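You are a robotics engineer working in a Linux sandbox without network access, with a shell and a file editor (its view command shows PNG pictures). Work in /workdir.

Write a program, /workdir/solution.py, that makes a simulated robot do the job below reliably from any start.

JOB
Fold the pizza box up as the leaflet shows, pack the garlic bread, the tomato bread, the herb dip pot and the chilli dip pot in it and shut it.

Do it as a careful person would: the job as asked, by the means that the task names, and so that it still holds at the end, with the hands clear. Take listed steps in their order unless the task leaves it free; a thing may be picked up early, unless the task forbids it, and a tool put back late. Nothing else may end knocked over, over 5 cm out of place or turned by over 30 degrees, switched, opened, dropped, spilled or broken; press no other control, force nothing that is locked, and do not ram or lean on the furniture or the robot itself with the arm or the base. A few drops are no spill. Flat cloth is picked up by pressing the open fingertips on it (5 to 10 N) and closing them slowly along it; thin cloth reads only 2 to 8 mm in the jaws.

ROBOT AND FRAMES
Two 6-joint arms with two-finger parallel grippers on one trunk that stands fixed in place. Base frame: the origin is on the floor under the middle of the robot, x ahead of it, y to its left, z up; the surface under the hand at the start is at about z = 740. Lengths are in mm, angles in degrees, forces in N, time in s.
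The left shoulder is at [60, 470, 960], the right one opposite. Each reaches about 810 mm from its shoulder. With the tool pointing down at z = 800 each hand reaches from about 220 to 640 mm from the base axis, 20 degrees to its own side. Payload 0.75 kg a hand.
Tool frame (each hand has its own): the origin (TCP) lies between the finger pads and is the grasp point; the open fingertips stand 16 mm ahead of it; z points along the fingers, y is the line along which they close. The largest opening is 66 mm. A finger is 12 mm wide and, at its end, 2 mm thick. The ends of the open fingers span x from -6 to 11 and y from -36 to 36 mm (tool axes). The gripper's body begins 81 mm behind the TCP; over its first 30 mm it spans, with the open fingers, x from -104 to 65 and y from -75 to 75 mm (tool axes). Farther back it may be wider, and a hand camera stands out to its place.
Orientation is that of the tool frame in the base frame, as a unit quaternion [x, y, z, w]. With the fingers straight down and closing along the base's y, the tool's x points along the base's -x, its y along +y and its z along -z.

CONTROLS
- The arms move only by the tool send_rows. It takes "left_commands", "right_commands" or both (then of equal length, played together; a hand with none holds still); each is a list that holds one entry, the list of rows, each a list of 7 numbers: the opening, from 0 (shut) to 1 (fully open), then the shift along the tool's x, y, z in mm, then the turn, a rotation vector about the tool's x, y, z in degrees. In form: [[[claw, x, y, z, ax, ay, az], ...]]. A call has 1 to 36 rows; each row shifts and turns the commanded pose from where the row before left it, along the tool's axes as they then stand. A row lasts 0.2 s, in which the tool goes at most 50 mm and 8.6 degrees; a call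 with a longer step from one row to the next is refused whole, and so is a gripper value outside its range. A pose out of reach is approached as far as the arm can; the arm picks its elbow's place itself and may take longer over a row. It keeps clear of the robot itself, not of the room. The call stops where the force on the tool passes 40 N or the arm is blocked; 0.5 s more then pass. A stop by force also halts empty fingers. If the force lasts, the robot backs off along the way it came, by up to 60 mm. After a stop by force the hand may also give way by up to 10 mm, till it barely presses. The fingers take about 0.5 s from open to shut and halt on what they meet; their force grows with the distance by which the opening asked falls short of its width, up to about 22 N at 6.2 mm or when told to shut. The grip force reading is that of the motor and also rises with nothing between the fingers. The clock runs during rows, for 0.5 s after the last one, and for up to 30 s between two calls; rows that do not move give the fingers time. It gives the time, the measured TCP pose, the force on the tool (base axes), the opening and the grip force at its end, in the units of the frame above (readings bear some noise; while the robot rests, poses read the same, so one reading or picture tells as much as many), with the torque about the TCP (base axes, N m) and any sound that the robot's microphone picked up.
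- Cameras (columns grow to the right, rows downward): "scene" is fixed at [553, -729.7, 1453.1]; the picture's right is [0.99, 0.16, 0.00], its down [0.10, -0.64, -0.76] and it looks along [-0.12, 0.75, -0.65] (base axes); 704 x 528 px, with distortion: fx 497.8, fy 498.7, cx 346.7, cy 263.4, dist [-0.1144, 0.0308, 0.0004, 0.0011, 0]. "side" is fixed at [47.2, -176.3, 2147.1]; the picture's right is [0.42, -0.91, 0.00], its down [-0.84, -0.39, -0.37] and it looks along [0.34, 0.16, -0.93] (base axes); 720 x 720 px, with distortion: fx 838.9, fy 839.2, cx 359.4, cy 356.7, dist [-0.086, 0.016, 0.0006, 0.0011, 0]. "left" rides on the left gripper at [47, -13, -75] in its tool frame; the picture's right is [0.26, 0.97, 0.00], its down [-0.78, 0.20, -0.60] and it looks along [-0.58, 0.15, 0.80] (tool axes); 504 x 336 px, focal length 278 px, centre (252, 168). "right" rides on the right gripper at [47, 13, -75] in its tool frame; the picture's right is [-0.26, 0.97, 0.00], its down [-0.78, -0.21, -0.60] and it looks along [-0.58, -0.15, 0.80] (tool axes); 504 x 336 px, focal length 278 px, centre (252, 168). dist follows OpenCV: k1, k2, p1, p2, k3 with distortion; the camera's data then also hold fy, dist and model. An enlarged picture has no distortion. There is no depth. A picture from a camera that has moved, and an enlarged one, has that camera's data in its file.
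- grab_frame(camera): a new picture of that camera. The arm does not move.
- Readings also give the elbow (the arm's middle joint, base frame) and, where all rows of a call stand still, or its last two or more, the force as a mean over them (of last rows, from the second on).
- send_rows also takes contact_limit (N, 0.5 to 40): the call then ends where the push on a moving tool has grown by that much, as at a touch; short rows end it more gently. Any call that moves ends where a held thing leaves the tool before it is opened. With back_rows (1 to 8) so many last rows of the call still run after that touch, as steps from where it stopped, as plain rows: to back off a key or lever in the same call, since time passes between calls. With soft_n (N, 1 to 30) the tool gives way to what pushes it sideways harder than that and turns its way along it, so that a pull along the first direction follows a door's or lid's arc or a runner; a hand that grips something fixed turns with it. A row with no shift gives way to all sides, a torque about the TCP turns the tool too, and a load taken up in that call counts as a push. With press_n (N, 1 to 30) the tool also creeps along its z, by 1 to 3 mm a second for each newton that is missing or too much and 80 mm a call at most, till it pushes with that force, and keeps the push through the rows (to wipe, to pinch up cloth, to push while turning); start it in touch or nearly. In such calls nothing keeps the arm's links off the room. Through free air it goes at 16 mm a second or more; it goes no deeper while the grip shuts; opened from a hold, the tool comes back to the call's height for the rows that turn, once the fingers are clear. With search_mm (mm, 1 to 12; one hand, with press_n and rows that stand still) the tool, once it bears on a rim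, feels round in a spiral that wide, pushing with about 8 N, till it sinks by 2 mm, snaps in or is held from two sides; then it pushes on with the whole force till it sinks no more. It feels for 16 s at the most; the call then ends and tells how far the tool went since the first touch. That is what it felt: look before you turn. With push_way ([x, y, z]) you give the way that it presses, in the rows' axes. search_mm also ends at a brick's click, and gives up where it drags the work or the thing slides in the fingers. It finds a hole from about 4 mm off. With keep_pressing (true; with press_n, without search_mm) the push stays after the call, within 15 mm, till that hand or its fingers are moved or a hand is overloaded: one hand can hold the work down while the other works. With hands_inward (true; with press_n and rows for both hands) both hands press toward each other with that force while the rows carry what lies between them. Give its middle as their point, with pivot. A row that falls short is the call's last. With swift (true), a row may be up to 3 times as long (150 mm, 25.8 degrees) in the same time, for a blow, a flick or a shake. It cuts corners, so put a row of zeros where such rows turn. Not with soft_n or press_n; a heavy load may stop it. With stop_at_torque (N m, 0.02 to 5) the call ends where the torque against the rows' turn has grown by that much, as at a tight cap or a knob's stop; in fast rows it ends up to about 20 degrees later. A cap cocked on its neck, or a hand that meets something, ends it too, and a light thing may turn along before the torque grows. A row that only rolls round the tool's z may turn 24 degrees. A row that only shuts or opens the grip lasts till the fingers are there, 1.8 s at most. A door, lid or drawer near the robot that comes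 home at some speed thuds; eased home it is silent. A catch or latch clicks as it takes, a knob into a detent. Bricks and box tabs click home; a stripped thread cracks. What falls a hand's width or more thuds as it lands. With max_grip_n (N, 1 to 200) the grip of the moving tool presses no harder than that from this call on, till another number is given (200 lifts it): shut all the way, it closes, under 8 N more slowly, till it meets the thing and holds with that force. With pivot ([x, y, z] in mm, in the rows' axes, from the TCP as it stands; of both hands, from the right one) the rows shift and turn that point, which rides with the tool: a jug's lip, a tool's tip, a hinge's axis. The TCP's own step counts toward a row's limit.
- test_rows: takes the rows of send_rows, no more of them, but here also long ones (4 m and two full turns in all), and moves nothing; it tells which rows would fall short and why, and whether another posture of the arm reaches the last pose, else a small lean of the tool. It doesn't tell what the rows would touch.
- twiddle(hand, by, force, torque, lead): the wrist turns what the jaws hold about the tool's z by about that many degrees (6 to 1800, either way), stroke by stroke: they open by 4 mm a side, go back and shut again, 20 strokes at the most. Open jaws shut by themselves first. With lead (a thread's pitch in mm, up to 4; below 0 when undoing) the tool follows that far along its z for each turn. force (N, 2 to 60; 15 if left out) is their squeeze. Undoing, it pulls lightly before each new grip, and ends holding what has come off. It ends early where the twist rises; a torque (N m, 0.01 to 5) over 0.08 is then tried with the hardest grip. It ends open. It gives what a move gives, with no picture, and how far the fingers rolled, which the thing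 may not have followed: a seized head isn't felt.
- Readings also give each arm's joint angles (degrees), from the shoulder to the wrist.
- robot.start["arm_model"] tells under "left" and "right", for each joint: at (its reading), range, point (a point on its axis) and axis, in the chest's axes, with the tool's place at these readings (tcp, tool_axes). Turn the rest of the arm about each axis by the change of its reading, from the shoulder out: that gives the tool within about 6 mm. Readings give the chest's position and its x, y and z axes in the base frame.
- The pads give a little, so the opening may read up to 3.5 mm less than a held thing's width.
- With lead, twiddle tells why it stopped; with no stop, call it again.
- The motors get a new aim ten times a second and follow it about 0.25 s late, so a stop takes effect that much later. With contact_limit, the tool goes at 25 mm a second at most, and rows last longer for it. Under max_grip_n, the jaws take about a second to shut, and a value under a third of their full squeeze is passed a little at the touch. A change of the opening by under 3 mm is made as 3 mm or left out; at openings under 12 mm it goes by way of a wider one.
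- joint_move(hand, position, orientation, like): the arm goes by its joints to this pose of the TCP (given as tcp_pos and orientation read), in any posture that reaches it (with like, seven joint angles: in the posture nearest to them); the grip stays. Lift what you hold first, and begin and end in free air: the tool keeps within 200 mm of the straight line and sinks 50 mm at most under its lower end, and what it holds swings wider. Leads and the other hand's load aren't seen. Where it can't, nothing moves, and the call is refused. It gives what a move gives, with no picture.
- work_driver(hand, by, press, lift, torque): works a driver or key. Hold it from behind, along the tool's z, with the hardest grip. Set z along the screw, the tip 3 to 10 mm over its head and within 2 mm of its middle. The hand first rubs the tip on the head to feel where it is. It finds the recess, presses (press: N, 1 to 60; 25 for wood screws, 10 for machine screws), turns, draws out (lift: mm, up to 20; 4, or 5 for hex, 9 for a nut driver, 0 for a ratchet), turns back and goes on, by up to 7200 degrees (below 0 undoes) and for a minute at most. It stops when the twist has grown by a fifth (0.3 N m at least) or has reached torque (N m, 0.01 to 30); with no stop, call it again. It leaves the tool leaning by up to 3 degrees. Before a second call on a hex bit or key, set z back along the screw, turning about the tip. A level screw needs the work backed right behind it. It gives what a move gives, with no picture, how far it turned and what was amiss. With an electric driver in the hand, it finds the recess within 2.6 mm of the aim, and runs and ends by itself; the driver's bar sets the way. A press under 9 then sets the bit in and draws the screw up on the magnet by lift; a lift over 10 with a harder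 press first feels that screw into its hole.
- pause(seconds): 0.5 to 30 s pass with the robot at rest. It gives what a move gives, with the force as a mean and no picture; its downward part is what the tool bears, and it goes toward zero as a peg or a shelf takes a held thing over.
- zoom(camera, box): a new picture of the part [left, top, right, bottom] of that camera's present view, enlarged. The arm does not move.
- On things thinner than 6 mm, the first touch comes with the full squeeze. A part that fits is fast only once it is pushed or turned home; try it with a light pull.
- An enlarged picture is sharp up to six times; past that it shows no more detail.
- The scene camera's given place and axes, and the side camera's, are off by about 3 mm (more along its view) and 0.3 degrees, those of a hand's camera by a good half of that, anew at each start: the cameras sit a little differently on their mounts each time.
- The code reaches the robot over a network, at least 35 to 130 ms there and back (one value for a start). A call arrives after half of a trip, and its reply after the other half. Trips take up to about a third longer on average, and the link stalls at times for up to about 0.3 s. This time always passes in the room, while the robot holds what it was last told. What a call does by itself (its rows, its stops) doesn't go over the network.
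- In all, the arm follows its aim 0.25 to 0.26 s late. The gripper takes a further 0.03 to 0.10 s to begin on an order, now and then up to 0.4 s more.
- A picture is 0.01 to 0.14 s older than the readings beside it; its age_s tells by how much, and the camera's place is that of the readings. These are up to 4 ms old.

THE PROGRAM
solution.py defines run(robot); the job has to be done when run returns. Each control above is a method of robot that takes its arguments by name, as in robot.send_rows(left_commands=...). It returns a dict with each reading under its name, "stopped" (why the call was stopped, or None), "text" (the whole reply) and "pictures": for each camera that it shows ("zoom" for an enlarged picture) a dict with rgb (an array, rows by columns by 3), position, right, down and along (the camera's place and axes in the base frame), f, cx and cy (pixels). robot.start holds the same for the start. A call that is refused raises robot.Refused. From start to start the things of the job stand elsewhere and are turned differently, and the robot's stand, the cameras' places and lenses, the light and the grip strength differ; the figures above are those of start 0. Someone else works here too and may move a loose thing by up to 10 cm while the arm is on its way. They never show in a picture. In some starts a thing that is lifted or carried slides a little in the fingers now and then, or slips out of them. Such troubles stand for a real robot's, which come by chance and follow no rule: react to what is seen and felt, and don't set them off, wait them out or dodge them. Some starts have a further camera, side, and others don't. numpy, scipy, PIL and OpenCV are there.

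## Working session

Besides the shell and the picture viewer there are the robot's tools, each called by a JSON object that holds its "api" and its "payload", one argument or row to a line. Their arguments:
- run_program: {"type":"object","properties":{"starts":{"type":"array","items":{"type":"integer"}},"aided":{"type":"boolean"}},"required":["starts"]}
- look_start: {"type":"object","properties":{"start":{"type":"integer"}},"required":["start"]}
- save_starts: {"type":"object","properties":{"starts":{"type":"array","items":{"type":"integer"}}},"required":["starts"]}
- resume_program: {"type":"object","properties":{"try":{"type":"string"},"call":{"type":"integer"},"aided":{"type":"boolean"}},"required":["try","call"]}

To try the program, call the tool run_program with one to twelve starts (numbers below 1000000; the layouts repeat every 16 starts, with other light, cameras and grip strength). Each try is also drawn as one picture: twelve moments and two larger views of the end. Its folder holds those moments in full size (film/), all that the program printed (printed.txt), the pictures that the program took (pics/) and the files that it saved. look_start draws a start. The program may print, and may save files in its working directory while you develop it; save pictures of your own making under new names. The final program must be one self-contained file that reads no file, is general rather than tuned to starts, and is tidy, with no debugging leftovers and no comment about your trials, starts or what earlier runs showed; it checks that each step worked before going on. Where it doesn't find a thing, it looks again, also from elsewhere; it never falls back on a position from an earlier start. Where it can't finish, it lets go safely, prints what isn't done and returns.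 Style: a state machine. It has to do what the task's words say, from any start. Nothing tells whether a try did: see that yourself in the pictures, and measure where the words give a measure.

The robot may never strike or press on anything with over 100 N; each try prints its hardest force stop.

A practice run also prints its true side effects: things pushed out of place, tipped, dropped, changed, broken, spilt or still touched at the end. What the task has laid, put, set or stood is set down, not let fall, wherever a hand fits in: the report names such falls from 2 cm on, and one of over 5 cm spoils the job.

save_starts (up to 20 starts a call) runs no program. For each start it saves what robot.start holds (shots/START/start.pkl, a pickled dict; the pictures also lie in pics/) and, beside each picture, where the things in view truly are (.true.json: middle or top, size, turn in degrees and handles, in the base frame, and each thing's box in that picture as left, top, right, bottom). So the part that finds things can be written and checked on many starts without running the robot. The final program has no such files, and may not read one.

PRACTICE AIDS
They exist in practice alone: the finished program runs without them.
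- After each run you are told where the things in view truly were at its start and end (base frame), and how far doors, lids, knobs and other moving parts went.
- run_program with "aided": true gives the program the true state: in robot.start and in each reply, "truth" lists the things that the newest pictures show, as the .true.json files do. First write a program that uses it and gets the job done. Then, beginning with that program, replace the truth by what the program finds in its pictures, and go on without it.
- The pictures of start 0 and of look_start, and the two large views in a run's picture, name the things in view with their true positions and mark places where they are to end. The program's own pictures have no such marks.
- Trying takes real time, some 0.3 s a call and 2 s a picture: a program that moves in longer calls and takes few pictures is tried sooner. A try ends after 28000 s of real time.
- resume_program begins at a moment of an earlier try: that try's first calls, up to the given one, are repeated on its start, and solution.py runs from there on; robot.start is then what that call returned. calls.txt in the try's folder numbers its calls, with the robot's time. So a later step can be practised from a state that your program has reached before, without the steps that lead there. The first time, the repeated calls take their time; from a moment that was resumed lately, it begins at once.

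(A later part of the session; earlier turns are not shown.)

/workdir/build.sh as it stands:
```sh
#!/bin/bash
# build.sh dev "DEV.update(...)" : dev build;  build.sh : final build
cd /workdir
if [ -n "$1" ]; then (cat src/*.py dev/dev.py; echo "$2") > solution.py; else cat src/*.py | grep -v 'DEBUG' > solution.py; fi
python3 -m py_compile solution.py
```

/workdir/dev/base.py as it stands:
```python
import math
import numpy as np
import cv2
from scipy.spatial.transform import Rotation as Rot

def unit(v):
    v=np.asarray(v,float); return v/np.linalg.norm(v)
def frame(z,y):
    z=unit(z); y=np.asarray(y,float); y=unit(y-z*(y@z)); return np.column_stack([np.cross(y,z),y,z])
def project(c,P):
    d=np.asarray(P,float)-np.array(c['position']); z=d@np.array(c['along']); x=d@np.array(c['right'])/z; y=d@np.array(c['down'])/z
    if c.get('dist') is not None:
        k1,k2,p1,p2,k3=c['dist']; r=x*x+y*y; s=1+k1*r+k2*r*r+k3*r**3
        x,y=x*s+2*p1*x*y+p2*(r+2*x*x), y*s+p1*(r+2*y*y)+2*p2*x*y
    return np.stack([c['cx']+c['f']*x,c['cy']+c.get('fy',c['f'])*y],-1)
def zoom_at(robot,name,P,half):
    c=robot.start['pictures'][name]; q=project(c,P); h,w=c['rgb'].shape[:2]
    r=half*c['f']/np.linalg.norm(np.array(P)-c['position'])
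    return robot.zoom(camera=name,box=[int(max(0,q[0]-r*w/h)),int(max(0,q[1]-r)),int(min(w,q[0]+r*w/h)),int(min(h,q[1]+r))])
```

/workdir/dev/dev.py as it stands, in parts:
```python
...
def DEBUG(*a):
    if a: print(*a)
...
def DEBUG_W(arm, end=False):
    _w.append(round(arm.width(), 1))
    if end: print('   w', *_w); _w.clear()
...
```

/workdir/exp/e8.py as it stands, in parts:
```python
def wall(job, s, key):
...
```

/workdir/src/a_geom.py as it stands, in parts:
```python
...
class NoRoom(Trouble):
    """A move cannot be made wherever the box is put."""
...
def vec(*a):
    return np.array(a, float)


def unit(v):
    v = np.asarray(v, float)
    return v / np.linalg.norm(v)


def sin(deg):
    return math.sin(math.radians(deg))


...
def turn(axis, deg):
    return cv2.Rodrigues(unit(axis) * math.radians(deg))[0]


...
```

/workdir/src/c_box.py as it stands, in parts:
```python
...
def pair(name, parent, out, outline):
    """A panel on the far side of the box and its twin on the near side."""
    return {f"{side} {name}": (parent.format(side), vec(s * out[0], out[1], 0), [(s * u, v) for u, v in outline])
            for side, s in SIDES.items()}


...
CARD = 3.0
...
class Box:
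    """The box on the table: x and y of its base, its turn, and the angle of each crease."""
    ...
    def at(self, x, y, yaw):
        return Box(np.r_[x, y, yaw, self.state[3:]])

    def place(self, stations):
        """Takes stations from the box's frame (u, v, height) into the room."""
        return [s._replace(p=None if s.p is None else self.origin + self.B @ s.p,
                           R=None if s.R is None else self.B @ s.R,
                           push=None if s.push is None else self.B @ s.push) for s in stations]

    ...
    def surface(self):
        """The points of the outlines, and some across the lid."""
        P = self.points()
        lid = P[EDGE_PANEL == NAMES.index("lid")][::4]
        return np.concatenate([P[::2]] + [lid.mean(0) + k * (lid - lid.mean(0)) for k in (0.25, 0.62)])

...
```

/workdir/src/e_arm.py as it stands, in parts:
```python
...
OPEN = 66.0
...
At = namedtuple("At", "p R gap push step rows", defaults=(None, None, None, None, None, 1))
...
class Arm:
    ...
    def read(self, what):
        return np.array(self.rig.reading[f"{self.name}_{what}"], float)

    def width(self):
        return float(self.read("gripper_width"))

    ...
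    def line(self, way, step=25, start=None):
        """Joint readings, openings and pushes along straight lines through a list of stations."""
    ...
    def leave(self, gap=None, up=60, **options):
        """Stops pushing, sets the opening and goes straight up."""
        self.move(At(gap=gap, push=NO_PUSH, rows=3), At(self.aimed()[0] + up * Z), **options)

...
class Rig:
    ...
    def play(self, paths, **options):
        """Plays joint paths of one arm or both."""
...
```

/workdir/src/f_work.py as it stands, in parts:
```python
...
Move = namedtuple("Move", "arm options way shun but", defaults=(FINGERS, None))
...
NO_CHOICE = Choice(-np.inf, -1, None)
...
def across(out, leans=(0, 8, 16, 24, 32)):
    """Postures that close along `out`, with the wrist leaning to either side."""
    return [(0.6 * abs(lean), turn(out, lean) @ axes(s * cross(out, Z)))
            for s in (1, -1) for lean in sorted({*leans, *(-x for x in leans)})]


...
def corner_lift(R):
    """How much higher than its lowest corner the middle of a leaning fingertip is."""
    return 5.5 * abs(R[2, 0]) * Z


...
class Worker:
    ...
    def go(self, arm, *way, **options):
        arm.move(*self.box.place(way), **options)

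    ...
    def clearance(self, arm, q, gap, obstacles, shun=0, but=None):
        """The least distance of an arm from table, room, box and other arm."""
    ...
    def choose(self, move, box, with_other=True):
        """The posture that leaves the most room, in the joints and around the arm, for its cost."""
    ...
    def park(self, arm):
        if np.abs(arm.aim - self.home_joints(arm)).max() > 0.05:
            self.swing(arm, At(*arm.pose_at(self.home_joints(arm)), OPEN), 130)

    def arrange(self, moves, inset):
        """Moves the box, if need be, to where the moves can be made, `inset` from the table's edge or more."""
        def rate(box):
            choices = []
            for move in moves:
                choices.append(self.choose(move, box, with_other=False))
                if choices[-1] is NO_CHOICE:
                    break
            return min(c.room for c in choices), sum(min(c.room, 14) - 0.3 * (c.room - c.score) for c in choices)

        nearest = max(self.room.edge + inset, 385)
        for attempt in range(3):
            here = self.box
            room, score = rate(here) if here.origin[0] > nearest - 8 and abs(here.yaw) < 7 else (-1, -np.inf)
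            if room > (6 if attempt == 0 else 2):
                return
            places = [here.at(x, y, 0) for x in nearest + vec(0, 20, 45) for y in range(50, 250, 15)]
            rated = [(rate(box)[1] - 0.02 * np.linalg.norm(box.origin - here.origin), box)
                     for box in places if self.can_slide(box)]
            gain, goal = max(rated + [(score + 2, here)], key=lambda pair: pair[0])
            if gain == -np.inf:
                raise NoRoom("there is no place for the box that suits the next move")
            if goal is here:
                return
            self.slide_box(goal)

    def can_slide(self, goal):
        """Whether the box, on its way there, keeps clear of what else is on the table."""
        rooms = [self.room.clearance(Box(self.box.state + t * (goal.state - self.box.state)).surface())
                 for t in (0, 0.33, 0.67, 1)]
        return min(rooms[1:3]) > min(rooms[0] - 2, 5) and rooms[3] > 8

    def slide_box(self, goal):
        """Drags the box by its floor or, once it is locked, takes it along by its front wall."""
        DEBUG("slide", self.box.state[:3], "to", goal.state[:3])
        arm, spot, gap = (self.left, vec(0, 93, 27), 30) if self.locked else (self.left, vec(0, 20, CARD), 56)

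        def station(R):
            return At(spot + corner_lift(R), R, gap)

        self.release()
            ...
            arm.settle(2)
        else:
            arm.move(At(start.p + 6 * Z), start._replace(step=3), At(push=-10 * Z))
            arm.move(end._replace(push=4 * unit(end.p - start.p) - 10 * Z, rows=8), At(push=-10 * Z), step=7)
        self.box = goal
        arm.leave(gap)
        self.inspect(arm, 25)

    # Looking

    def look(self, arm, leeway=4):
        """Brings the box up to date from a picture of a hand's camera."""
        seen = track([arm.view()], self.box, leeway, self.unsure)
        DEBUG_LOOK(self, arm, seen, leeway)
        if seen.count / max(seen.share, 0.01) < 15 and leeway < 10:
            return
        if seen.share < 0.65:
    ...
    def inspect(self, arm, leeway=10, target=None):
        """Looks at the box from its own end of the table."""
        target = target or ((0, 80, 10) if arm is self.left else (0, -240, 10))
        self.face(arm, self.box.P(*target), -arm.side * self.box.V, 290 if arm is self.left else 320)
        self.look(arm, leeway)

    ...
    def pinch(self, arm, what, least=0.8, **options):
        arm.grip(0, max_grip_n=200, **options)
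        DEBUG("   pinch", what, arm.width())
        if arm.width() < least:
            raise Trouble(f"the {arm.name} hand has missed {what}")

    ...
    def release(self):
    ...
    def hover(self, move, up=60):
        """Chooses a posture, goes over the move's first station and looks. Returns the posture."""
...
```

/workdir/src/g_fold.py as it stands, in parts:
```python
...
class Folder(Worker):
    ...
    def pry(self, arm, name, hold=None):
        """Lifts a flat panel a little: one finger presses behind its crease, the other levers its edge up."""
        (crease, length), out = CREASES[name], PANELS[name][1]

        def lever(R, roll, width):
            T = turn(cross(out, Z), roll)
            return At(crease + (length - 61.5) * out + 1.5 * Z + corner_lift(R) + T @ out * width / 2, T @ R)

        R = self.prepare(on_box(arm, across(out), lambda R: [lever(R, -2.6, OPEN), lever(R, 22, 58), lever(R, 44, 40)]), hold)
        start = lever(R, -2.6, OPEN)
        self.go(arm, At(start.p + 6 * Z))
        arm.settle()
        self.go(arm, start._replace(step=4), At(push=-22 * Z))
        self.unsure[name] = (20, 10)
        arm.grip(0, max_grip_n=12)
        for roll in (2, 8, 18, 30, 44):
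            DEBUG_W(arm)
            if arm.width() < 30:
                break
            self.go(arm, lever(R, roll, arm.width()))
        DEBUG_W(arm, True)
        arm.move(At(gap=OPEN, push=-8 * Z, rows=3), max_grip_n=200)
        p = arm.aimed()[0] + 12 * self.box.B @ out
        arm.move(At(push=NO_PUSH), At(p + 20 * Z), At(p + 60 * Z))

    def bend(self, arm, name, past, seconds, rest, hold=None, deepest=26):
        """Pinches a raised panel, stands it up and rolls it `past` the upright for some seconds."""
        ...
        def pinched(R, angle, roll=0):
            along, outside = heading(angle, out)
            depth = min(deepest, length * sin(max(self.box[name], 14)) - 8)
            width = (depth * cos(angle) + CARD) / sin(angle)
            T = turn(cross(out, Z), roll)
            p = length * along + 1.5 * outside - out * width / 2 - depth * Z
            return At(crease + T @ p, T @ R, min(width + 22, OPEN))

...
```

```bash
cd /workdir && cat src/m_job.py; git add -A src dev build.sh exp >/dev/null 2>&1; git commit -qm "state machine" ; cat runs/064_start0/printed.txt
```

```text
# ------------------------------------------------------------------- the job

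# The hand's turn about the vertical, its pitch and roll, and the camera's distance from the blank.
CALIBRATION_VIEWS = [(-135, 30, 0, 330), (-95, 15, 25, 290), (-60, 25, -15, 340), (-10, 0, 0, 280),
                     (0, 25, 20, 330), (50, 15, -25, 280), (95, 25, 10, 340), (135, 35, -10, 300)]
EARS = ("near front ear", "far front ear", "near back ear", "far back ear")
# The states in their order, each with what it achieves and how often it may be entered.
STATES = {"survey": ("finding the blank", 4), "find_things": ("finding the breads and pots", 3),
          "raise_walls": ("raising the side walls", 20), "fold_ears": ("folding the ears in", 10),
          "raise_front": ("raising the front wall", 10), "lock_front": ("locking the inner wall", 5),
          "raise_lid": ("raising back wall and lid", 6), "fold_wings": ("folding wings and flap", 20),
          "pack": ("packing", 14), "shut": ("shutting the lid", 6), "check": ("the last check", 4)}


class Job(Folder):
    """The states. Each makes one move, sees how it went and returns the next state."""

    def __init__(self, robot):
        super().__init__(robot)
        self.views = []
        self.packed = {}

    def calibration_shots(self, arm):
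        shots, obstacles = [], self.obstacles(arm, None)
        for spin, pitch, roll, distance in CALIBRATION_VIEWS:
            R = turn(Z, (spin - 42) * arm.side) @ axes(X) @ turn(Y, pitch) @ turn(X, roll * arm.side)
            sight = R @ unit(vec(-0.45, 0.15 * arm.side, 0.8))
            p = self.box.P(0, 70 if arm is self.left else -170, 0) - distance * sight + R @ vec(-47, 0, 91)
            p = vec(min(p[0], 520), p[1], max(p[2], TABLE + 110))
            for _ in range(20):
                q = arm.solve(p, R)
                if q is not None and q[2] > 0.6 and self.clearance(arm, q, OPEN, obstacles) > 15:
                    self.swing(arm, At(p, R, OPEN))
                    shots.append(arm.shot())
                    break
                p = p + 20 * unit(vec(330, 200 * arm.side, TABLE + 220) - p)
        self.park(arm)
        return shots

    def survey(self):
        """Finds the blank, and learns from pictures of it where the hands truly are."""
        for arm in self.rig.arms:
            arm.resync()
        self.rig.play({arm: arm.sweep(arm.aim, self.home_joints(arm), OPEN) for arm in self.rig.arms})
        views = [self.scene_view()]
        for arm in self.rig.arms:
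            self.face(arm, vec(430, 60 + 60 * arm.side, TABLE), -arm.side * Y, 420)
            views.append(arm.view())
            views[-1].doubt = vec(20, 20, 10)
            self.park(arm)
        self.box = search_blank(views)
        seen = track(views[:1], self.box, 15, {})
        if seen.count > 100:
            self.box = seen.box
        DEBUG_SURVEY(self, seen)
        self.views = []
        for arm in self.rig.arms:
            shots = self.calibration_shots(arm)
            if arm.calibrate(shots, self.box) < 5:
                raise Trouble(f"the pictures of the {arm.name} hand do not agree on the blank")
            self.views += [arm.in_room(*shot) for shot in shots]
        x = fit_camera(views[0], self.box, self.box.origin, (10, 6, 4, 3), (6, 0.5))[0]
        self.scene = self.scene.moved(x, self.box.origin)
        self.views.append(views[0].moved(x, self.box.origin))
        before = self.box
        self.inspect(self.left, 15)
        if np.abs(self.box.points() - before.points()).max() > 5:
            raise Trouble("the blank has been moved")
        return "find_things"

    def find_things(self):
        """Looks over both ends of the table for the breads, the pots and what stands in the way."""
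        for arm, y in ((self.left, 420), (self.right, -270)):
            for x, spin in ((400, 70), (520, 0), (560, -50)):
                self.face(arm, vec(x, y, TABLE), turn(Z, spin * arm.side) @ X, 380)
                self.views.append(arm.view())
            self.park(arm)
        found = []
        for pair in (("garlic bread", "tomato bread"), ("herb dip pot", "chilli dip pot")):
            for name in pair:
                found.append(max((search_thing(self.views, self.box, name, vec(500, y), 330, found) for y in (330, -160)),
                                 key=lambda thing: thing.score))
            found[-2:] = [thing._replace(name=name) for name, thing in
                          zip(pair, sorted(found[-2:], key=lambda thing: redness(self.views, thing)))]
        self.room.things = {thing.name: thing for thing in found if thing.score > 0.5}
        for view in self.views:
            self.room.carve(view, self.box)
        self.room.build()
        DEBUG_ROOM(self, found)
        if len(self.room.things) < len(THINGS):
            raise Trouble("not all breads and pots are to be seen")
        self.views = []
        return "raise_walls"

    def raise_walls(self):
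        """Leaflet, step 2. The walls give way as the ears are folded, and are then set upright again."""
        eared = self.box[EARS[-1]] > 0
        name = next((name for name in ("near wall", "far wall") if self.box[name] < (80 if eared else 76)), None)
        if name is None:
            return "fold_ears"
        if self.box[name] < 11:
            self.pry(self.left, name)
        elif self.box[name] < 36:
            self.bend(self.left, name, 30, 0, 55)
        elif not eared:
            self.bend(self.left, name, 53, 9, 82)
        else:
            self.bend(self.left, name, 12, 4, 83)
        self.inspect(self.left, 25)
        return "raise_walls"

    def fold_ears(self):
        """Leaflet, step 3."""
        name = next((name for name in EARS if self.box[name] < 62), None)
        if name is None:
            return "raise_front" if min(self.box["near wall"], self.box["far wall"]) >= 80 else "raise_walls"
        try:
            self.arrange([self.ear_move(self.left, name)[0], self.hold_move("lid's end")], 72)
            arm, hold = self.left, "lid's end"
        except NoRoom:
            arm, hold = self.right, "front"
        self.turn_ear(arm, name, hold)
        self.inspect(arm, 10, (0, -20, 10))
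        return "fold_ears"

    def raise_front(self):
        """Leaflet, step 4."""
        if self.box["front wall"] > 32:
            return "lock_front"
        if self.box["front wall"] + self.box["wall top"] + self.box["inner wall"] < 11:
            self.pry(self.left, "inner wall")
            self.unsure.update({"inner wall": (13, 10), "wall top": (5, 2)})
        else:
            self.lift_front()
        self.inspect(self.left)
        return "raise_front"

    def lock_front(self):
        """Leaflet, step 5."""
        if min(self.box["near wall"], self.box["far wall"]) < 76:
            return "raise_walls"
        self.roll_front()
        clicked = self.press_tabs_home()
        self.inspect(self.left)
        self.locked = clicked or self.box["front wall"] + self.box["wall top"] + self.box["inner wall"] > 255
        if not self.locked:
            raise Trouble("the tabs have not clicked home")
        self.press_down(vec(0, 93, 51), X, 30, 16, 2)
        self.box = self.box.folded({"front wall": 89, "wall top": 88, "inner wall": 93})
        return "raise_lid"

    def raise_lid(self):
        """Leaflet, step 6."""
        if self.box["flap"] < 12:
            self.pry(self.right, "flap", "floor from the front")
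            self.inspect(self.right)
            return "raise_lid"
        self.lift_lid()
        self.inspect(self.right, 15)
        return "fold_wings"

    def fold_wings(self):
        """Leaflet, step 7."""
        name = next((name for name in ("flap", "near wing", "far wing") if self.box[name] < 89), None)
        if name is None:
            self.release()
            self.park(self.left)
            self.inspect(self.right, 15)
            if self.box["back wall"] + self.box["lid"] > 18:
                return "pack"
            self.prop_lid()
        elif self.box[name] < 11:
            self.pry(self.right, name, "lid")
        elif self.box[name] < 45:
            self.bend(self.right, name, 30, 0, 58, "lid", 22)
        else:
            self.press_over(self.right, name, 160 if self.box[name] < 75 else 168, "lid")
        self.inspect(self.right)
        return "fold_wings"

    def packing_move(self, arm, name):
        """Taking a thing from where it was last seen and setting it in its place."""
        thing, slot = self.room.things[name], vec(*THINGS[name][1], CARD + 0.5)

        def way(posture, box):
            yaw, lean, s = posture
            now = self.room.things[name]
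            along = turn(Z, yaw + (now.yaw if now.is_bread else 0)) @ X
            pick, put = (At(p + 5 * Z + corner_lift(R) + 8 * R[:, 2] * [1, 1, 0], R, gap) for p, R, gap in (
                (now.p + self.floor_under(now, box) * Z, axes(along, lean * along), OPEN),
                (box.P(*slot), box.B @ axes(s * Y, lean * s * Y), 60)))
            return [put, put._replace(p=put.p + 70 * Z), pick, pick._replace(p=pick.p + 70 * Z)]

        return Move(arm, [(0.5 * abs(lean), (yaw, lean, s)) for yaw in ((0, 180) if thing.is_bread else range(0, 360, 30))
                          for lean in (0, 10, -10, 18, -18, 26, -26, 34, -34, 42, -42) for s in (1, -1)], way, 4, name)

    @staticmethod
    def floor_under(thing, box):
        return CARD if np.abs((thing.p - box.origin) @ box.B).max() < 90 else 0

    def find_thing(self, arm, name, reach):
        """Looks for a thing near where it was, from where the hand now is. Tells whether it was seen."""
        others = [thing for thing in {**self.room.things, **self.packed}.values() if thing.name != name]
        before = self.room.things[name]
        seen = search_thing([arm.view()], self.box, name, before.p, reach, others)
        DEBUG_THING(self, seen)
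        if seen.score > 0.45:
            self.room.things[name] = seen._replace(yaw=before.yaw + (seen.yaw - before.yaw + 90) % 180 - 90)
        return seen.score > 0.45

    def pack(self):
        """Sets the next thing in the box."""
        name = next((name for name in THINGS if name not in self.packed), None)
        if name is None:
            return "shut"
        arm = self.left if self.room.things[name].is_bread else self.right
        self.release()
        self.park(self.other(arm))
        thing = self.room.things[name]
        self.face(arm, thing.p, unit((thing.p - arm.shoulder) * [1, 1, 0]), 300)
        if not self.find_thing(arm, name, 130):
            raise Trouble(f"the {name} is not where it was")
        move = self.packing_move(arm, name)
        self.arrange([move], 95)
        self.park(self.other(arm))
        posture = self.posture_for(move)
        before = self.room.things[name]
        self.swing(arm, move.way(posture, self.box)[3])
        if not self.find_thing(arm, name, 30) or np.linalg.norm(self.room.things[name].p - before.p) > 20:
            return "pack"
        put, over_put, pick, over_pick = move.way(posture, self.box)
        arm.move(pick._replace(p=pick.p + 24 * Z))
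        arm.settle()
        arm.move(pick, step=6)
        arm.grip(0, 3, max_grip_n=4 if thing.is_bread else 12)
        width = arm.width()
        DEBUG_W(arm, True)
        if not 34 < width < 58:
            raise Trouble(f"the fingers have missed the {name}")
        arm.move(At(pick.p + 30 * Z), step=10, max_grip_n=5.5 if thing.is_bread else 14)
        self.carrying = self.room.things.pop(name)
        try:
            self.swing(arm, over_put._replace(gap=0), 75)
            arm.move(At(put.p + 15 * Z), step=12)
            arm.settle()
            arm.move(At(put.p), step=4)
        finally:
            self.room.things[name] = self.carrying._replace(x=arm.pose()[0][0], y=arm.pose()[0][1], yaw=self.box.yaw + 90)
        DEBUG_W(arm, True)
        arm.grip(width + 10, 3)
        arm.move(At(over_put.p), max_grip_n=200)
        self.face(arm, self.box.P(*THINGS[name][1], 20), -arm.side * self.box.V, 260)
        self.look(arm, 10)
        if self.find_thing(arm, name, 30):
            self.packed[name] = self.room.things.pop(name)
        return "pack"

    def shut(self):
        """Leaflet, step 8."""
        if self.box["back wall"] + self.box["lid"] < 120:
            self.bring_lid_over()
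        self.press_lid_shut()
        self.park(self.right)
        self.inspect(self.left, 20)
        return "check" if self.box["back wall"] + self.box["lid"] > 174 else "shut"

    def check(self):
        """Draws the hands clear."""
        self.park(self.left)
        self.park(self.right)
        return "done"

    def recover(self):
        self.back_off()
        if self.room.edge is not None:
            self.find_box_again()


def run(robot):
    job, state, entered = Job(robot), "survey", Counter()
    state = DEBUG_START(job)
    while state != "done":
        entered[state] += 1
        if entered[state] > STATES[state][1]:
            print("Not done:", ", ".join(STATES[name][0] for name in list(STATES)[list(STATES).index(state):]))
            return
        DEBUG_STATE(job, state)
        try:
            state = getattr(job, state)()
        except (Trouble, robot.Refused) as trouble:
            print(f"While {STATES[state][0]}: {trouble}")
            DEBUG_TROUBLE(job)
            try:
                job.recover()
            except (Trouble, robot.Refused) as trouble:
                print(f"While drawing back: {trouble}")
    print("The box is folded, packed and shut.")
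== survey @0 t=0 real=0
   posture left 22 0
   posture right 22 0
survey [423.3  94.6  -9.7] 0.9829059829059829 230 [421.  93. -10.]
left calib [0.9 1.  1.  1.4 0.8 0.9 0.4 1.8] [ 0.  -0.1  0.  -1.2  0.6  2.5  6.5  5.6 -1.2  0.7 -0.8 -0.2 -0.1  1.  -0.4  0.  -0.4  0.1 -0.1  0.   0. ] [ 1.3 -0.7 -0.5]
right calib [1.5 1.8 1.4 1.5 0.9 2.  2.  1.1] [ 0.5  0.1  0.5 -4.1  1.2  3.7  3.8 10.6 -0.6  0.1  0.5  0.1  0.   1.3 -0.1 -0.1 -0.   1.2  0.2 -0.1  0. ] [-1.4 -0.6  3.5]
   posture left 22 0
  look 46 l 0.95/208 [424.   94.5  -9.7] err [3.  1.5 0.3] 
== find_things @46 t=89 real=47
   posture left 22 0
   posture left 22 0
   posture left 22 0
   posture right 22 0
   posture right 22 0
   posture right 22 0
edge 265.0 garl 548,352,32 s0.79; toma 676,436,26 s0.71; herb 492,-304,0 s0.85; chil 623,-304,0 s0.82;
== raise_walls @60 t=117 real=67
slide [424.   94.5  -9.7] to [405. 140.   0.]
   posture left 22 0
  look 62 l 0.91/53 [423.5  95.   -9.6] err [2.5 2.  0.4] 
   posture left 22 0
  look 68 l 0.97/205 [403.1 131.   -5.9] err [3.1 2.  0.1] 
   posture left 17 0
   swing left 5.18865966796875
  look 70 l 0.95/37 [403.  132.4  -5.6] err [3.  3.4 0.4] 
   w 61.6 61.3 60.8 56.3 47.9 44.8
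  STOP 82 stopped in row 3 (left hand): the force on the tool passed its limit at 40 N (the readings are from after the stop); the commanded pose is now the mea
While raising the side walls: the move was stopped: stopped in row 3 (left hand): the force on the tool passed its limit at 40 N (the readings are from after the stop); the commanded pose is now the measured one
   at play < move < pry < raise_walls
  snap 86 trouble [402. 129.  -6.] tip 1 fW 0 FW 1 WT -0 IW -0 BW 0
   posture left 22 0
   posture right 22 0
   swing right 9.199359893798828
  look 96 * 0.95/661 [420.7 127.   -6.8] err [2.7 2.  0.2] nW 20
== raise_walls @96 t=188 real=107
   posture left 22 0
   swing left 9.81939697265625
  look 98 l 0.94/47 [421.  128.4  -6.4] err [3.  3.4 0.6] 
   w 8.4
   posture left 22 0
  look 107 l 0.93/199 [447.1 126.9  -7. ] err [ 3.1  1.9 -0. ] nW 41/39
== raise_walls @107 t=215 real=123
slide [447.1 126.9  -7. ] to [405. 155.   0.]
   posture left 22 0
  look 109 l 0.93/52 [447.7 126.8  -7.2] err [ 3.7  1.8 -0.2] 
   posture left 22 0
  look 115 l 0.96/195 [410.7 150.   -3.7] err [3.7 2.  0.3] 
   posture left 9 0
  look 117 l 0.96/49 [410.8 150.7  -3.3] err [3.8 2.7 0.7] 
   w 2.5
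   posture left 22 0
  look 127 l 0.94/199 [408.2 154.9  -2.8] err [3.2 1.9 0.2] nW 83/82
== raise_walls @127 t=267 real=152
   posture left 14 0
  look 129 l 0.92/71 [407.6 153.7  -2.8] err [2.6 0.7 0.2] 
   w 59.1 58.8 58.5 57.4 54.6 29.7
   posture left 22 0
  look 145 l 0.94/200 [408.6 156.3  -1.6] err [3.6 2.3 0.4] fW 20
== raise_walls @145 t=295 real=172
   posture left 15 0
  look 147 l 0.95/70 [407.6 154.5  -1.5] err [2.6 0.5 0.5] 
   w 11.8
   posture left 22 0
  look 158 l 0.93/168 [367.5 159.3  -0.9] err [3.5 2.3 0.1] fW 31/31
== raise_walls @158 t=319 real=187
slide [367.5 159.3  -0.9] to [385. 155.   0.]
   posture left 22 0
  look 160 l 0.76/48 [366.8 160.   -0.7] err [2.8 3.  0.3] 
   posture left 22 0
  look 166 l 0.92/198 [383.6 153.7  -1.3] err [ 3.6  1.7 -0.3] 
   posture left 20 0
  look 168 l 0.93/65 [382.5 153.8  -1.2] err [ 2.5  1.8 -0.2] 
   w 2.0
   posture left 22 0
  look 177 l 0.91/182 [370.9 156.2  -0.8] err [2.9 2.2 0.2] fW 61/59
== raise_walls @177 t=349 real=206
slide [370.9 156.2  -0.8] to [385. 155.   0.]
   posture left 22 0
  look 179 l 0.92/45 [370.5 157.6  -0.7] err [2.5 3.6 0.3] 
   posture left 22 0
  look 185 l 0.93/189 [379.2 154.2  -1. ] err [3.2 2.2 0. ] 
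   posture left 12 0
  look 187 l 0.91/61 [378.1 153.6  -0.8] err [2.1 1.6 0.2] 
   w 2.8
   posture left 22 0
  look 197 l 0.91/184 [373.2 158.1  -0. ] err [ 3.2  2.1 -0. ] fW 84/83
== raise_walls @197 t=392 real=235
== fold_ears @197 t=392 real=235
HALTbash: git: command not found
```

```bash
cd /workdir && wc exp/lib.py && grep -n "^def " exp/lib.py && sed -n '/^def pry/,/^def ear/p' exp/lib.py | head -150
```

```text
  399  3426 27488 exp/lib.py
6:def axes(housing, lean=None):
11:def hold(arm, f, u, v, R, P=15, gap=50):
14:def leave(arm, up=70):
16:def raise_wall(job, arm, f, hinge, out, L, R, end, N=7, gap=66, r_end=34, dbg=True):
32:def pry(job, arm, edge, out, R, roll=40, N=11, P=18, swing=2.0, tilt=2.2):
49:def push_over(job, arm, f, hinge, out, L, R, start, end, gap=66, r_end=32):
64:def ease(arm, q):
69:def choose(arm, options, poses):
80:def across(out, leans=(0, 8, 16, 24, 32)):
96:def ang(rig, P, key):
99:def anyway(arm, p, leans=(0, 8, 16, 24, 32), spins=range(0, 360, 30), cost=lambda h: 0):
102:def drag(job, f, g, P=8):
113:def pry2(arm, hinge, out, L, N=12, top=44, log=None):
125:def over(arm, hinge, out, L, start, end, log=None, F=4, depth=12):
140:def clamp(arm, hinge, out, L, start, top, log=None, deep=26, back=0, place=None, during=None):
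160:def leaning(out, tilts=(0, 10, 20), leans=(0, 8, 16, 24, 32)):
163:def ear(arm, f, su, sv, wall, log, r=40, start=0, end_gap=13, cost=lambda R: 0):
181:def hold2(arm, f, u, v, P=20, away=None):
184:def two(rig, P, *keys):
187:def chain(a, psi, r, t=0):
191:def front(rig, f):
195:def hold_base(arm, f, P=18):
198:def nudge(arm, f, s, v, log, to=97):
204:def roll_over(L, f, log, fw=87):
220:def ang(rig, P, key):
228:def now(rig, key, default): return rig.tr.get('pizza box ' + key, {'now': default})['now']
229:def raise_front(job, f, log):
241:def _swing(self, p, R, gap=None):
253:def ear2(arm, f, su, sv, log, r=44, end=152, wall=84, z=14):
268:def roll_over(L, f, log, fw=80, limit=22):
284:def roll_in(L, f, log, fw=80, r0=33, r1=33, last=240):
298:def lidlog(rig, f, P=None):
304:def carry(L, f, g):
309:def lidpt(b, l, s, d=0):
313:def split(t): b=min(90,0.56*t); return b,t-b
314:def lidlog(rig, f, P=None):
323:def inverse(shoulder,p,R,like):
328:def lidlog(rig, f, P=None):
338:def press_over(arm, hinge, out, end, log, r=31, hold=8):
347:def step6(job, f, log):
371:def vblock(f, R0, b, l, s, lean, gap, F=0, u=0):
375:def pack(job, arm, name, f, u, v, bread, high=75):
395:def under(f, R0, b, l, s, lean, gap=66, F=0):
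def pry(job, arm, edge, out, R, roll=40, N=11, P=18, swing=2.0, tilt=2.2):
    ax = np.cross(out, Z)
    R = turn(ax, -tilt) @ R
    p0 = edge - out * 30 + Z * (1.9 + 5.5 * abs(R[2, 0]))
    arm.swing_to(p0 + 60 * Z, R, 66)
    arm.move(At(p0 + 6 * Z)); arm.settle()
    arm.move(At(p0, step=4), At(push=-P * Z)); m = arm.read('wrist_torque') @ ax
    arm.grip(46, rows=1, max_grip_n=N)
    w = float(arm.read('gripper_width')); piv = p0 - out * w / 2
    o = [f"pry M{m:.2f} -> M{arm.read('wrist_torque') @ ax:.2f} w{w} f{arm.read('finger_force')} F{arm.read('contact_force')[2]:.0f}"]
    for a0, a1 in ((0, roll / 2), (roll / 2, roll)):
        arm.move(*[At(piv + turn(ax, a) @ (p0 - piv), turn(ax, a) @ R) for a in np.linspace(a0, a1, 4)[1:]], swing=swing)
        o.append(f"| w{arm.read('gripper_width')} f{arm.read('finger_force')} F{arm.read('contact_force')[2]:.0f}")
    print(*o)
    arm.move(At(push=-8*Z), At(gap=66, rows=2), max_grip_n=200)
    p, R = arm.pose_at(arm.aim)
    arm.move(At(push=NO_PUSH), At(p - R[:, 2] * 25 + 30 * Z))
def push_over(job, arm, f, hinge, out, L, R, start, end, gap=66, r_end=32):
    off = -np.sign(R[:,1] @ out) * R[:,1] * (gap / 2 + .5)
    def pt(r, a, t=1.5): return hinge + out * (r * cos(a) + t * sin(a)) + Z * (r * sin(a) - t * cos(a))
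    sink = min(14, L * sin(start) - 5)
    arm.swing_to(pt(L + 10, start) + off + 50 * Z, R, gap)
    way = [At(pt(L, start) + 10 * out + off - sink * Z), At(pt(L, start) + off - sink * Z)]
    for a in np.linspace(start, 80, 6)[1:]:
        way.append(At(pt(L - 3, a) + off - sink * Z))
    for a in np.linspace(90, end, 8):
        way.append(At(pt(r_end, a, 1.5 + 2 * max(0, -cos(a))) + off))
    arm.move(*way)
    look(job.rig, hinge, 130, 'side'); show(arm, f'at{end}', f)
    arm.move(*[At(pt(r_end + 3, a) + off) for a in np.linspace(end, 70, 6)[1:]], At(pt(r_end + 50, 75) + off))
    f = Fr(*look(job.rig, hinge, 130, 'side')); show(arm, 'off', f)
    return f
def ease(arm, q):
    """how much room a posture has, in degrees"""
    if q is None: return -1
    d = np.degrees(q)
    return min((d - np.degrees(LOW)).min(), (np.degrees(HIGH) - d).min(), d[4] - 5, (d[2] - 25) * 0.8, 25)
def choose(arm, options, poses):
    """options: (cost, R); poses(R) -> list of (p, R)"""
    best = None
    for cost, R in options:
        q, room = None, 99
        for p, A in poses(R):
            q = arm.solve(p, A, q); room = min(room, ease(arm, q))
            if q is None: break
        if room > 0 and (best is None or room - cost > best[0]): best = (room - cost, R, cost, room)
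    if best is None: raise Trouble('no posture')
    return best[1]
def across(out, leans=(0, 8, 16, 24, 32)):
    ax = np.cross(out, Z)
    return [(0.6 * abs(l), turn(out, l) @ axes(s * ax)) for s in (1, -1) for l in sorted(set(leans) | {-x for x in leans})]
class Nut:
    def __init__(s, arm, anchor, out, P=22, top=42):
        s.arm, s.a, s.out, s.ax, s.P = arm, anchor, out, np.cross(out, Z), P
        s.R = choose(arm, across(out), lambda R: [s.pose(f, w, R) for f, w in ((-3, 66), (top / 2, 60), (top, 55), (top, 5))])
        s.a = anchor + Z * 5.5 * abs(s.R[2, 0])
        print('lean', np.degrees(np.arcsin(s.R[2, 0])).round(), 'q', np.degrees(arm.solve(*s.pose(0, 66))))
    def pose(s, f, w, R=None):
        T = turn(s.ax, f)
        return s.a + T @ s.out * w / 2, T @ (s.R if R is None else R)
    def w(s): return float(s.arm.read('gripper_width'))
    def st(s):
        a = s.arm; p, R = a.pose(); tip = p - np.sign(R[:, 1] @ s.out) * R[:, 1] * s.w() / 2 - s.a
        return f"w{s.w():.0f} f{a.read('finger_force'):.0f} M{a.read('wrist_torque') @ s.ax:.2f} F({a.read('contact_force') @ s.out:.0f},{a.read('contact_force')[2]:.0f}) tip({tip @ s.out:.1f},{tip[2]:.1f})"
def ang(rig, P, key):
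    look(rig, P, 110, 'side'); t = rig.tr['pizza box ' + key]; b = rig.tr['pizza box']
    return f"A={t['now']} @{b['centre'][0]:.0f},{b['centre'][1]:.0f},{b['yaw']:.0f}"
def anyway(arm, p, leans=(0, 8, 16, 24, 32), spins=range(0, 360, 30), cost=lambda h: 0):
    back = unit((arm.shoulder - p) * [1, 1, 0])
    return [(0.6 * l + cost(turn(Z, s) @ X), axes(turn(Z, s) @ X, l * back)) for s in spins for l in leans]
def drag(job, f, g, P=8):
    rig = job.rig; spots = {job.left: vec(0, 50, 3), job.right: vec(0, -235, 3)}; Rs = {}
    w = rotvec(g.B @ f.B.T)
    for a, s in spots.items():
        Rs[a] = choose(a, across(f.U), lambda R: [(f.P(*s), R), (g.P(*s), from_rotvec(w) @ R)])
    rig.play({a: a.sweep(a.solve(f.P(*s) + 60 * Z, Rs[a]), 40) for a, s in spots.items()})
    rig.play({a: a.line([At(f.P(*s) + 6 * Z), At(f.P(*s), step=4), At(push=-P * Z)]) for a, s in spots.items()})
    n = int(max(np.linalg.norm(g.P(*s) - f.P(*s)) for s in spots.values()) / 6) + 2
    rig.play({a: a.line([At(g.P(*s), from_rotvec(w) @ Rs[a], rows=n)]) for a, s in spots.items()})
    for a in spots: show(a, 'dragged', g)
    rig.play({a: a.line([At(push=NO_PUSH), At(g.P(*s) + 60 * Z)]) for a, s in spots.items()})
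def pry2(arm, hinge, out, L, N=12, top=44, log=None):
    n = Nut(arm, hinge - out * (62 - L), out, top=top)
    p, R = n.pose(-2.6, 66)
    arm.swing_to(p + 60 * Z, R, 66); arm.move(At(p + 6 * Z)); arm.settle()
    arm.move(At(p, step=4), At(push=-n.P * Z)); o = [n.st()]
    arm.grip(0, max_grip_n=N); o.append(n.st())
    for fi in (2, 8, 18, 30, top):
        arm.move(At(*n.pose(fi, n.w()))); o.append(f"w{n.w():.0f}")
    print(*o, n.st(), log and log(), sep=' | ')
    arm.move(At(gap=66, push=-8 * Z, rows=3), max_grip_n=200)
    p, R = arm.pose_at(arm.aim)
    arm.move(At(push=NO_PUSH), At(p + 12 * out + 20 * Z), At(p + 12 * out + 60 * Z))
def over(arm, hinge, out, L, start, end, log=None, F=4, depth=12):
    def pt(a):
        r = L * cos(a) * out + L * sin(a) * Z - depth * Z if a <= 90 else (L - depth) * (cos(a) * out + sin(a) * Z) + 3 * (sin(a) * out - cos(a) * Z)
        return hinge + vec(r[0], r[1], max(r[2], 2)) - 33.5 * out
    def force(a): return F * a / 180 * (-sin(a) * out + cos(a) * Z) - 3 * np.clip((80 - a) / 30, 0, 1) * (cos(a) * out + sin(a) * Z)
    R = choose(arm, across(out), lambda R: [(pt(start) + 10 * out, R), (pt(90), R), (pt(end), R)])
    arm.swing_to(pt(start) + 8 * out + 60 * Z, R, 66); arm.move(At(pt(start) + 8 * out)); arm.settle()
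    arm.move(At(pt(start), step=4), At(push=force(start)))
    last = start
    for stop in (60, 90, 120, 150, end):
        arm.move(*[At(pt(a), push=force(a)) for a in np.linspace(last, stop, 5)[1:]]); last = stop
        d = arm.pose()[0] - pt(stop); Fm = arm.read('contact_force')
        print(stop, f"miss({d @ out:.0f},{d[2]:.0f}) F({Fm @ out:.0f},{Fm[2]:.0f})", log and log())
    arm.move(At(push=-15 * Z, rows=3)); print('pressed', log and log())
    arm.move(At(push=NO_PUSH), *[At(pt(a)) for a in np.linspace(end, 90, 5)[1:]], At(pt(90) + 15 * out + 40 * Z)); print('off', log and log())
def clamp(arm, hinge, out, L, start, top, log=None, deep=26, back=0, place=None, during=None):
    ax = np.cross(out, Z)
    def edge(a): return hinge + out * (L * cos(a) + 1.5 * sin(a)) + Z * (L * sin(a) - 1.5 * cos(a))
    d = min(deep, edge(start)[2] - hinge[2] - 6.5)
    def w(a): return d * cos(a) / sin(a) + 3 / sin(a)
    def mid(a): return edge(a) - out * w(a) / 2 - d * Z
    def rolled(a, R): return hinge + turn(ax, a) @ (mid(90) - hinge), turn(ax, a) @ R
    R = choose(arm, across(out), lambda R: [(mid(start) + 60 * Z, R), (mid(start), R), rolled(0, R), rolled(top / 2, R), rolled(top, R)])
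    arm.swing_to(mid(start) + 60 * Z, R, min(66, w(start) + 22)); arm.move(At(mid(start))); arm.settle(1.5)
    st = lambda: f"w{arm.read('gripper_width'):.1f} f{arm.read('finger_force'):.0f} M{arm.read('wrist_torque') @ ax:.2f} F({arm.read('contact_force') @ out:.0f},{arm.read('contact_force')[2]:.0f}) {log and log()}"
    arm.grip(0, max_grip_n=200)
    arm.move(*[At(mid(a), push=-3 * Z) for a in np.linspace(start, 90, 8)[1:]])
    if top:
        arm.move(*[At(*rolled(a, R)) for a in np.linspace(0, top, 9)[1:]]); print('  roll', st())
        if during: during(lambda a: At(*rolled(a, R)))
        arm.move(*[At(*rolled(a, R)) for a in np.linspace(top, back, 7)[1:]])
    if place:
        f, g = place; p, R = arm.pose_at(arm.aim); T = g.B @ f.B.T
        arm.move(At(g.O + T @ (p - f.O), T @ R, push=NO_PUSH), step=10)
    arm.move(At(gap=40, push=NO_PUSH, rows=3)); arm.shift(50 * Z); print('  off', log and log())
def leaning(out, tilts=(0, 10, 20), leans=(0, 8, 16, 24, 32)):
    ax = np.cross(out, Z)
    return [(c + 0.5 * abs(t), turn(ax, t) @ R) for c, R in across(out, leans) for t in tilts]
def ear(arm, f, su, sv, wall, log, r=40, start=0, end_gap=13, cost=lambda R: 0):
```

View /workdir/runs/064_start0/room.png

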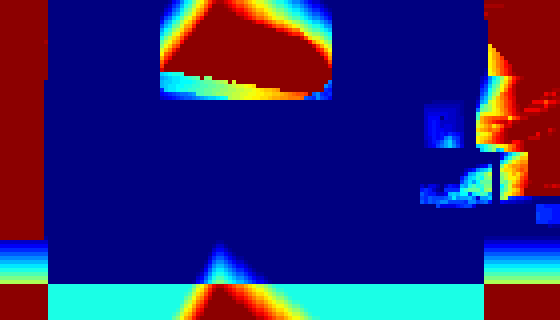

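```bash
cd /workdir && ls runs/064_start0 runs | head -120; mkdir -p backup && cp -r src backup/src_064
```

```text
runs:
002_start0
003_start0
004_start0
005_start3
005_start5
005_start7
006_start4
007_start0
008_start0
009_start0
010_start0
011_start0
012_start0
013_start0
014_start0
015_start0
016_start0
017_start0
018_start0
019_start0
020_start0
021_start0
022_start0
023_start0
024_start0
025_start0
026_start0
027_start0
028_start0
029_start0
030_start0
031_start0
032_start0
033_start0
034_start0
035_start0
036_start0
037_start0
038_start0
039_start0
040_start0
041_start0
042_start0
043_start0
044_start0
045_start0
046_start0
047_start0
048_start0
049_start0
050_start0
051_start0
052_start0
053_start0
054_start0
055_start0
056_start0
057_start0
058_start0
059_start0
060_start0
061_start0
063_start0
064_start0

runs/064_start0:
calls.txt
film
film.png
look_0046.pkl
look_0062.pkl
look_0068.pkl
look_0070.pkl
look_0096.pkl
look_0098.pkl
look_0107.pkl
look_0109.pkl
look_0115.pkl
look_0117.pkl
look_0127.pkl
look_0129.pkl
look_0145.pkl
look_0147.pkl
look_0158.pkl
look_0160.pkl
look_0166.pkl
look_0168.pkl
look_0177.pkl
look_0179.pkl
look_0185.pkl
look_0187.pkl
look_0197.pkl
pics
printed.txt
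room.png
solution.py
state_107.pkl
state_127.pkl
state_145.pkl
state_158.pkl
state_177.pkl
state_197.pkl
state_60.pkl
state_96.pkl
survey.pkl
```

```bash
cd /workdir && grep -h -A1 "  roll w" runs/0[3-5]*/printed.txt | head -70; sed -n 90,108p runs/064_start0/calls.txt | cut -c1-200
```

```text
  roll w2.2 f22 M-0.24 F(6,4) A=135.9 @365,108,176
hold 5
--
  roll w2.2 f22 M-0.25 F(5,3) A=136.1 @362,107,176
hold 15
--
  roll w2.2 f22 M-0.18 F(6,5) A=136.4 @355,106,175
hold 60
--
  roll w2.2 f22 M-0.17 F(1,5) A=135.1 @350,111,176
rock 2
--
  roll w2.2 f22 M-0.25 F(1,3) A=136.0 @348,116,175
rock 6
--
  roll w2.2 f22 M-0.19 F(2,5) A=135.9 @344,130,177
hold 30
--
  roll w2.5 f22 M-0.28 F(5,6) A=138.2 @338,134,177
  off A=83.3 @383,118,176
  roll w2.5 f22 M-0.19 F(-0,6) A=138.0 @380,121,177
  off A=83.5 @383,119,177
--
  roll w2.5 f22 M-0.33 F(5,5) A=138.0 @337,133,177
  off A=83.1 @379,117,176
  roll w2.5 f22 M-0.28 F(2,4) A=137.8 @371,120,177
  off A=83.1 @380,116,176
--
  roll w2.5 f22 M-0.33 F(5,5) A=138.0 @336,133,177
  off A=83.1 @380,116,175
  roll w2.5 f22 M-0.27 F(2,4) A=138.3 @376,120,175
  off A=83.4 @383,119,176
--
  roll w2.5 f22 M-0.01 F(4,7) BW -0 lid 0 flap 92 wings 0 0 @412,143,-179 t0
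  off BW -0 lid 0 flap 47 wings 0 0 @412,143,-179 t0
--
  roll w2.2 f22 M-0.17 F(4,7) BW -0 lid 0 flap 47 wings 116 0 @413,145,-179 t0
  off BW -0 lid 0 flap 47 wings 58 0 @413,145,-179 t0
  roll w2.2 f21 M-2.63 F(17,8) BW -0 lid 0 flap 47 wings 141 1 @413,142,-179 t0
  off BW -0 lid 0 flap 47 wings 83 1 @413,143,-179 t0
--
  roll w2.2 f22 M-0.09 F(1,9) BW -0 lid 0 flap 47 wings 83 119 @416,141,178 t0
  off BW -0 lid 0 flap 47 wings 83 60 @416,140,178 t0
  roll w2.5 f22 M-5.40 F(1,18) BW -0 lid 0 flap 46 wings 83 139 @416,140,178 t0
  off BW -0 lid 0 flap 46 wings 83 81 @416,139,177 t0
90 171.8 s grab_frame
91 175.8 s send_rows
92 175.9 s grab_frame
93 179.9 s send_rows
94 183.7 s send_rows
95 183.8 s grab_frame
96 187.7 s send_rows
97 191.9 s send_rows
98 192.0 s grab_frame
99 192.9 s send_rows
100 194.1 s send_rows
101 194.8 s send_rows
102 200.4 s send_rows
103 204.4 s send_rows
104 207.0 s send_rows
105 208.8 s send_rows
106 215.2 s send_rows
107 215.2 s grab_frame
108 218.2 s send_rows
```

View /workdir/runs/064_start0/film.png

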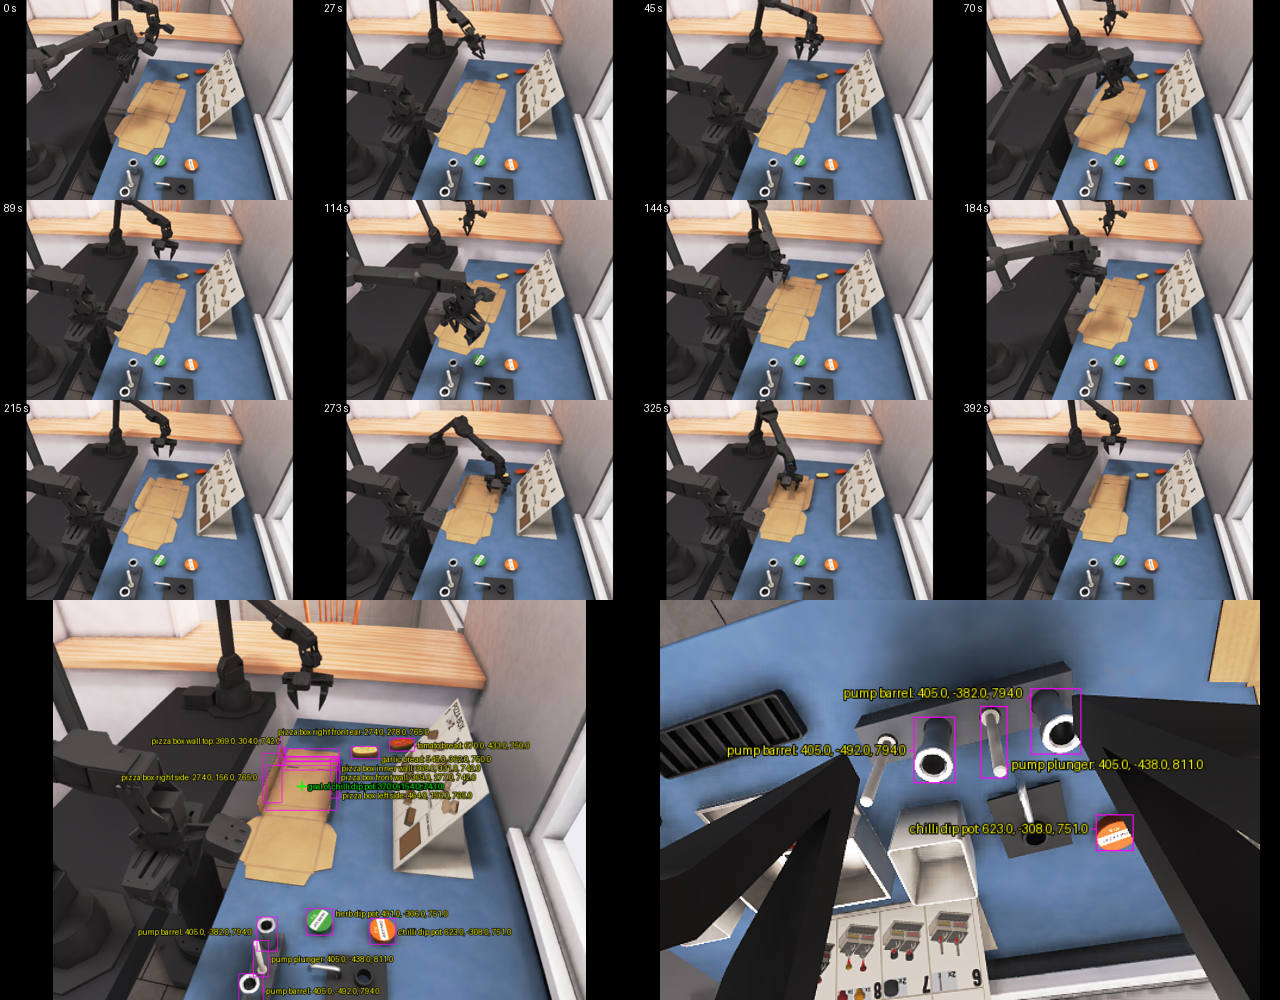

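```bash
cd /workdir && python3 - <<'EOF'
import re
def sub(path, old, new):
    s = open(path).read(); assert s.count(old) == 1, (path, old, s.count(old)); open(path, 'w').write(s.replace(old, new))
sub('src/g_fold.py', '''        for roll in (2, 8, 18, 30, 44):
            DEBUG_W(arm)
            if arm.width() < 30:
                break
            self.go(arm, lever(R, roll, arm.width()))
        DEBUG_W(arm, True)
        arm.move(At(gap=OPEN, push=-8 * Z, rows=3), max_grip_n=200)
''', '''        for roll in (2, 8, 18, 30, 44):
            self.go(arm, lever(R, roll, arm.width()))
            DEBUG_W(arm)
            if arm.width() < 30:
                break
        DEBUG_W(arm, True)
        self.go(arm, At(push=-8 * Z, rows=2), lever(R, roll, OPEN)._replace(gap=OPEN, rows=4), max_grip_n=200)
''')
sub('src/g_fold.py', "length * sin(max(self.box[name], 14)) - 8)", "length * sin(max(self.box[name], 14)) - 4.5)")
sub('src/m_job.py', "self.bend(self.left, name, 30, 0, 55)", "self.bend(self.left, name, 15, 2, 50)")
sub('src/m_job.py', "elif self.box[name] < 36:", "elif self.box[name] < 33:")
s = open('src/f_work.py').read()
a, b = s.index('    def arrange('), s.index('    # Looking')
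s = s[:a] + '''    def arrange(self, moves, inset):
        """Moves the box, if need be, to where the moves can be made, `inset` from the table's edge or more."""
        def rate(box):
            choices = []
            for move in moves:
                choices.append(self.choose(move, box, with_other=False))
                if choices[-1] is NO_CHOICE:
                    break
            spare = min(self.room.clearance(box.surface()), 40)
            return (min(spare / 2, *(c.room for c in choices)),
                    spare / 4 + sum(min(c.room, 14) - 0.3 * (c.room - c.score) for c in choices))

        nearest = self.room.edge + inset
        for attempt in range(3):
            here = self.box
            room, score = rate(here) if here.origin[0] > nearest - 6 and abs(here.yaw) < 7 else (-1, -np.inf)
            if room > (5 if attempt == 0 else 2):
                return
            places = [here.at(x, y, 0) for x in max(nearest + 4, 375) + vec(0, 20, 45) for y in range(50, 250, 15)]
            rated = [(rate(box)[1] - 0.02 * np.linalg.norm(box.origin - here.origin), box)
                     for box in places if self.can_slide(box)]
            gain, goal = max(rated + [(score + 3, here)], key=lambda pair: pair[0])
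            if gain == -np.inf:
                raise NoRoom("there is no place for the box that suits the next move")
            if goal is here:
                return
            self.slide_box(goal)

    def can_slide(self, goal):
        """Whether the box, on its way there, keeps clear of what else is on the table."""
        rooms = [self.room.clearance(Box(self.box.state + t * (goal.state - self.box.state)).surface())
                 for t in (0, 0.33, 0.67, 1)]
        return min(rooms[1:3]) > min(rooms[0] - 2, 5) and rooms[3] > 8

    def slide_box(self, goal):
        """Takes the locked box along by its front wall. Before that it is dragged, by both hands if it has to turn."""
        DEBUG("slide", self.box.state[:3], "to", goal.state[:3])
        spots = {self.left: vec(0, 93, 27) if self.locked else vec(0, 30, CARD)}
        if not self.locked and abs(self.box.yaw - goal.yaw) > 4:
            spots[self.right] = vec(0, -250, CARD)
        self.release()
        self.park(self.right)
        ways = {}
        for arm, spot in spots.items():
            def way(R, box):
                return [b.place([At(spot + corner_lift(R), R, 30 if self.locked else 50)])[0] for b in (box, goal)]

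            R = self.hover(Move(arm, across(Y) if self.locked else across(X) + across(Y), way))
            ways[arm] = start, end = way(R, self.box)
            if self.locked:
                arm.move(start)
                self.pinch(arm, "the front wall", 5)
            else:
                arm.move(At(start.p + 6 * Z), start._replace(step=3), At(push=-10 * Z))
        rows = 6 + int(max(np.linalg.norm(end.p - start.p) for start, end in ways.values()) / 7)
        self.rig.play({arm: arm.line([At(end.p, end.R, push=arm.push + (2 if self.locked else 5) * unit(end.p - start.p),
                                         rows=rows), At(rows=2)]) for arm, (start, end) in ways.items()})
        self.box = goal
        for arm, (start, _) in ways.items():
            arm.leave(start.gap)
        self.park(self.right)
        self.inspect(self.left, 25)

''' + s[b:]
open('src/f_work.py', 'w').write(s)
sub('src/m_job.py', '''        self.packed = {}
''', '''        self.packed = {}
        self.carrying = None
''')
EOF
./build.sh dev "DEV.update(until='raise_lid', max_trouble=1)"
```

```text
(no output)
```

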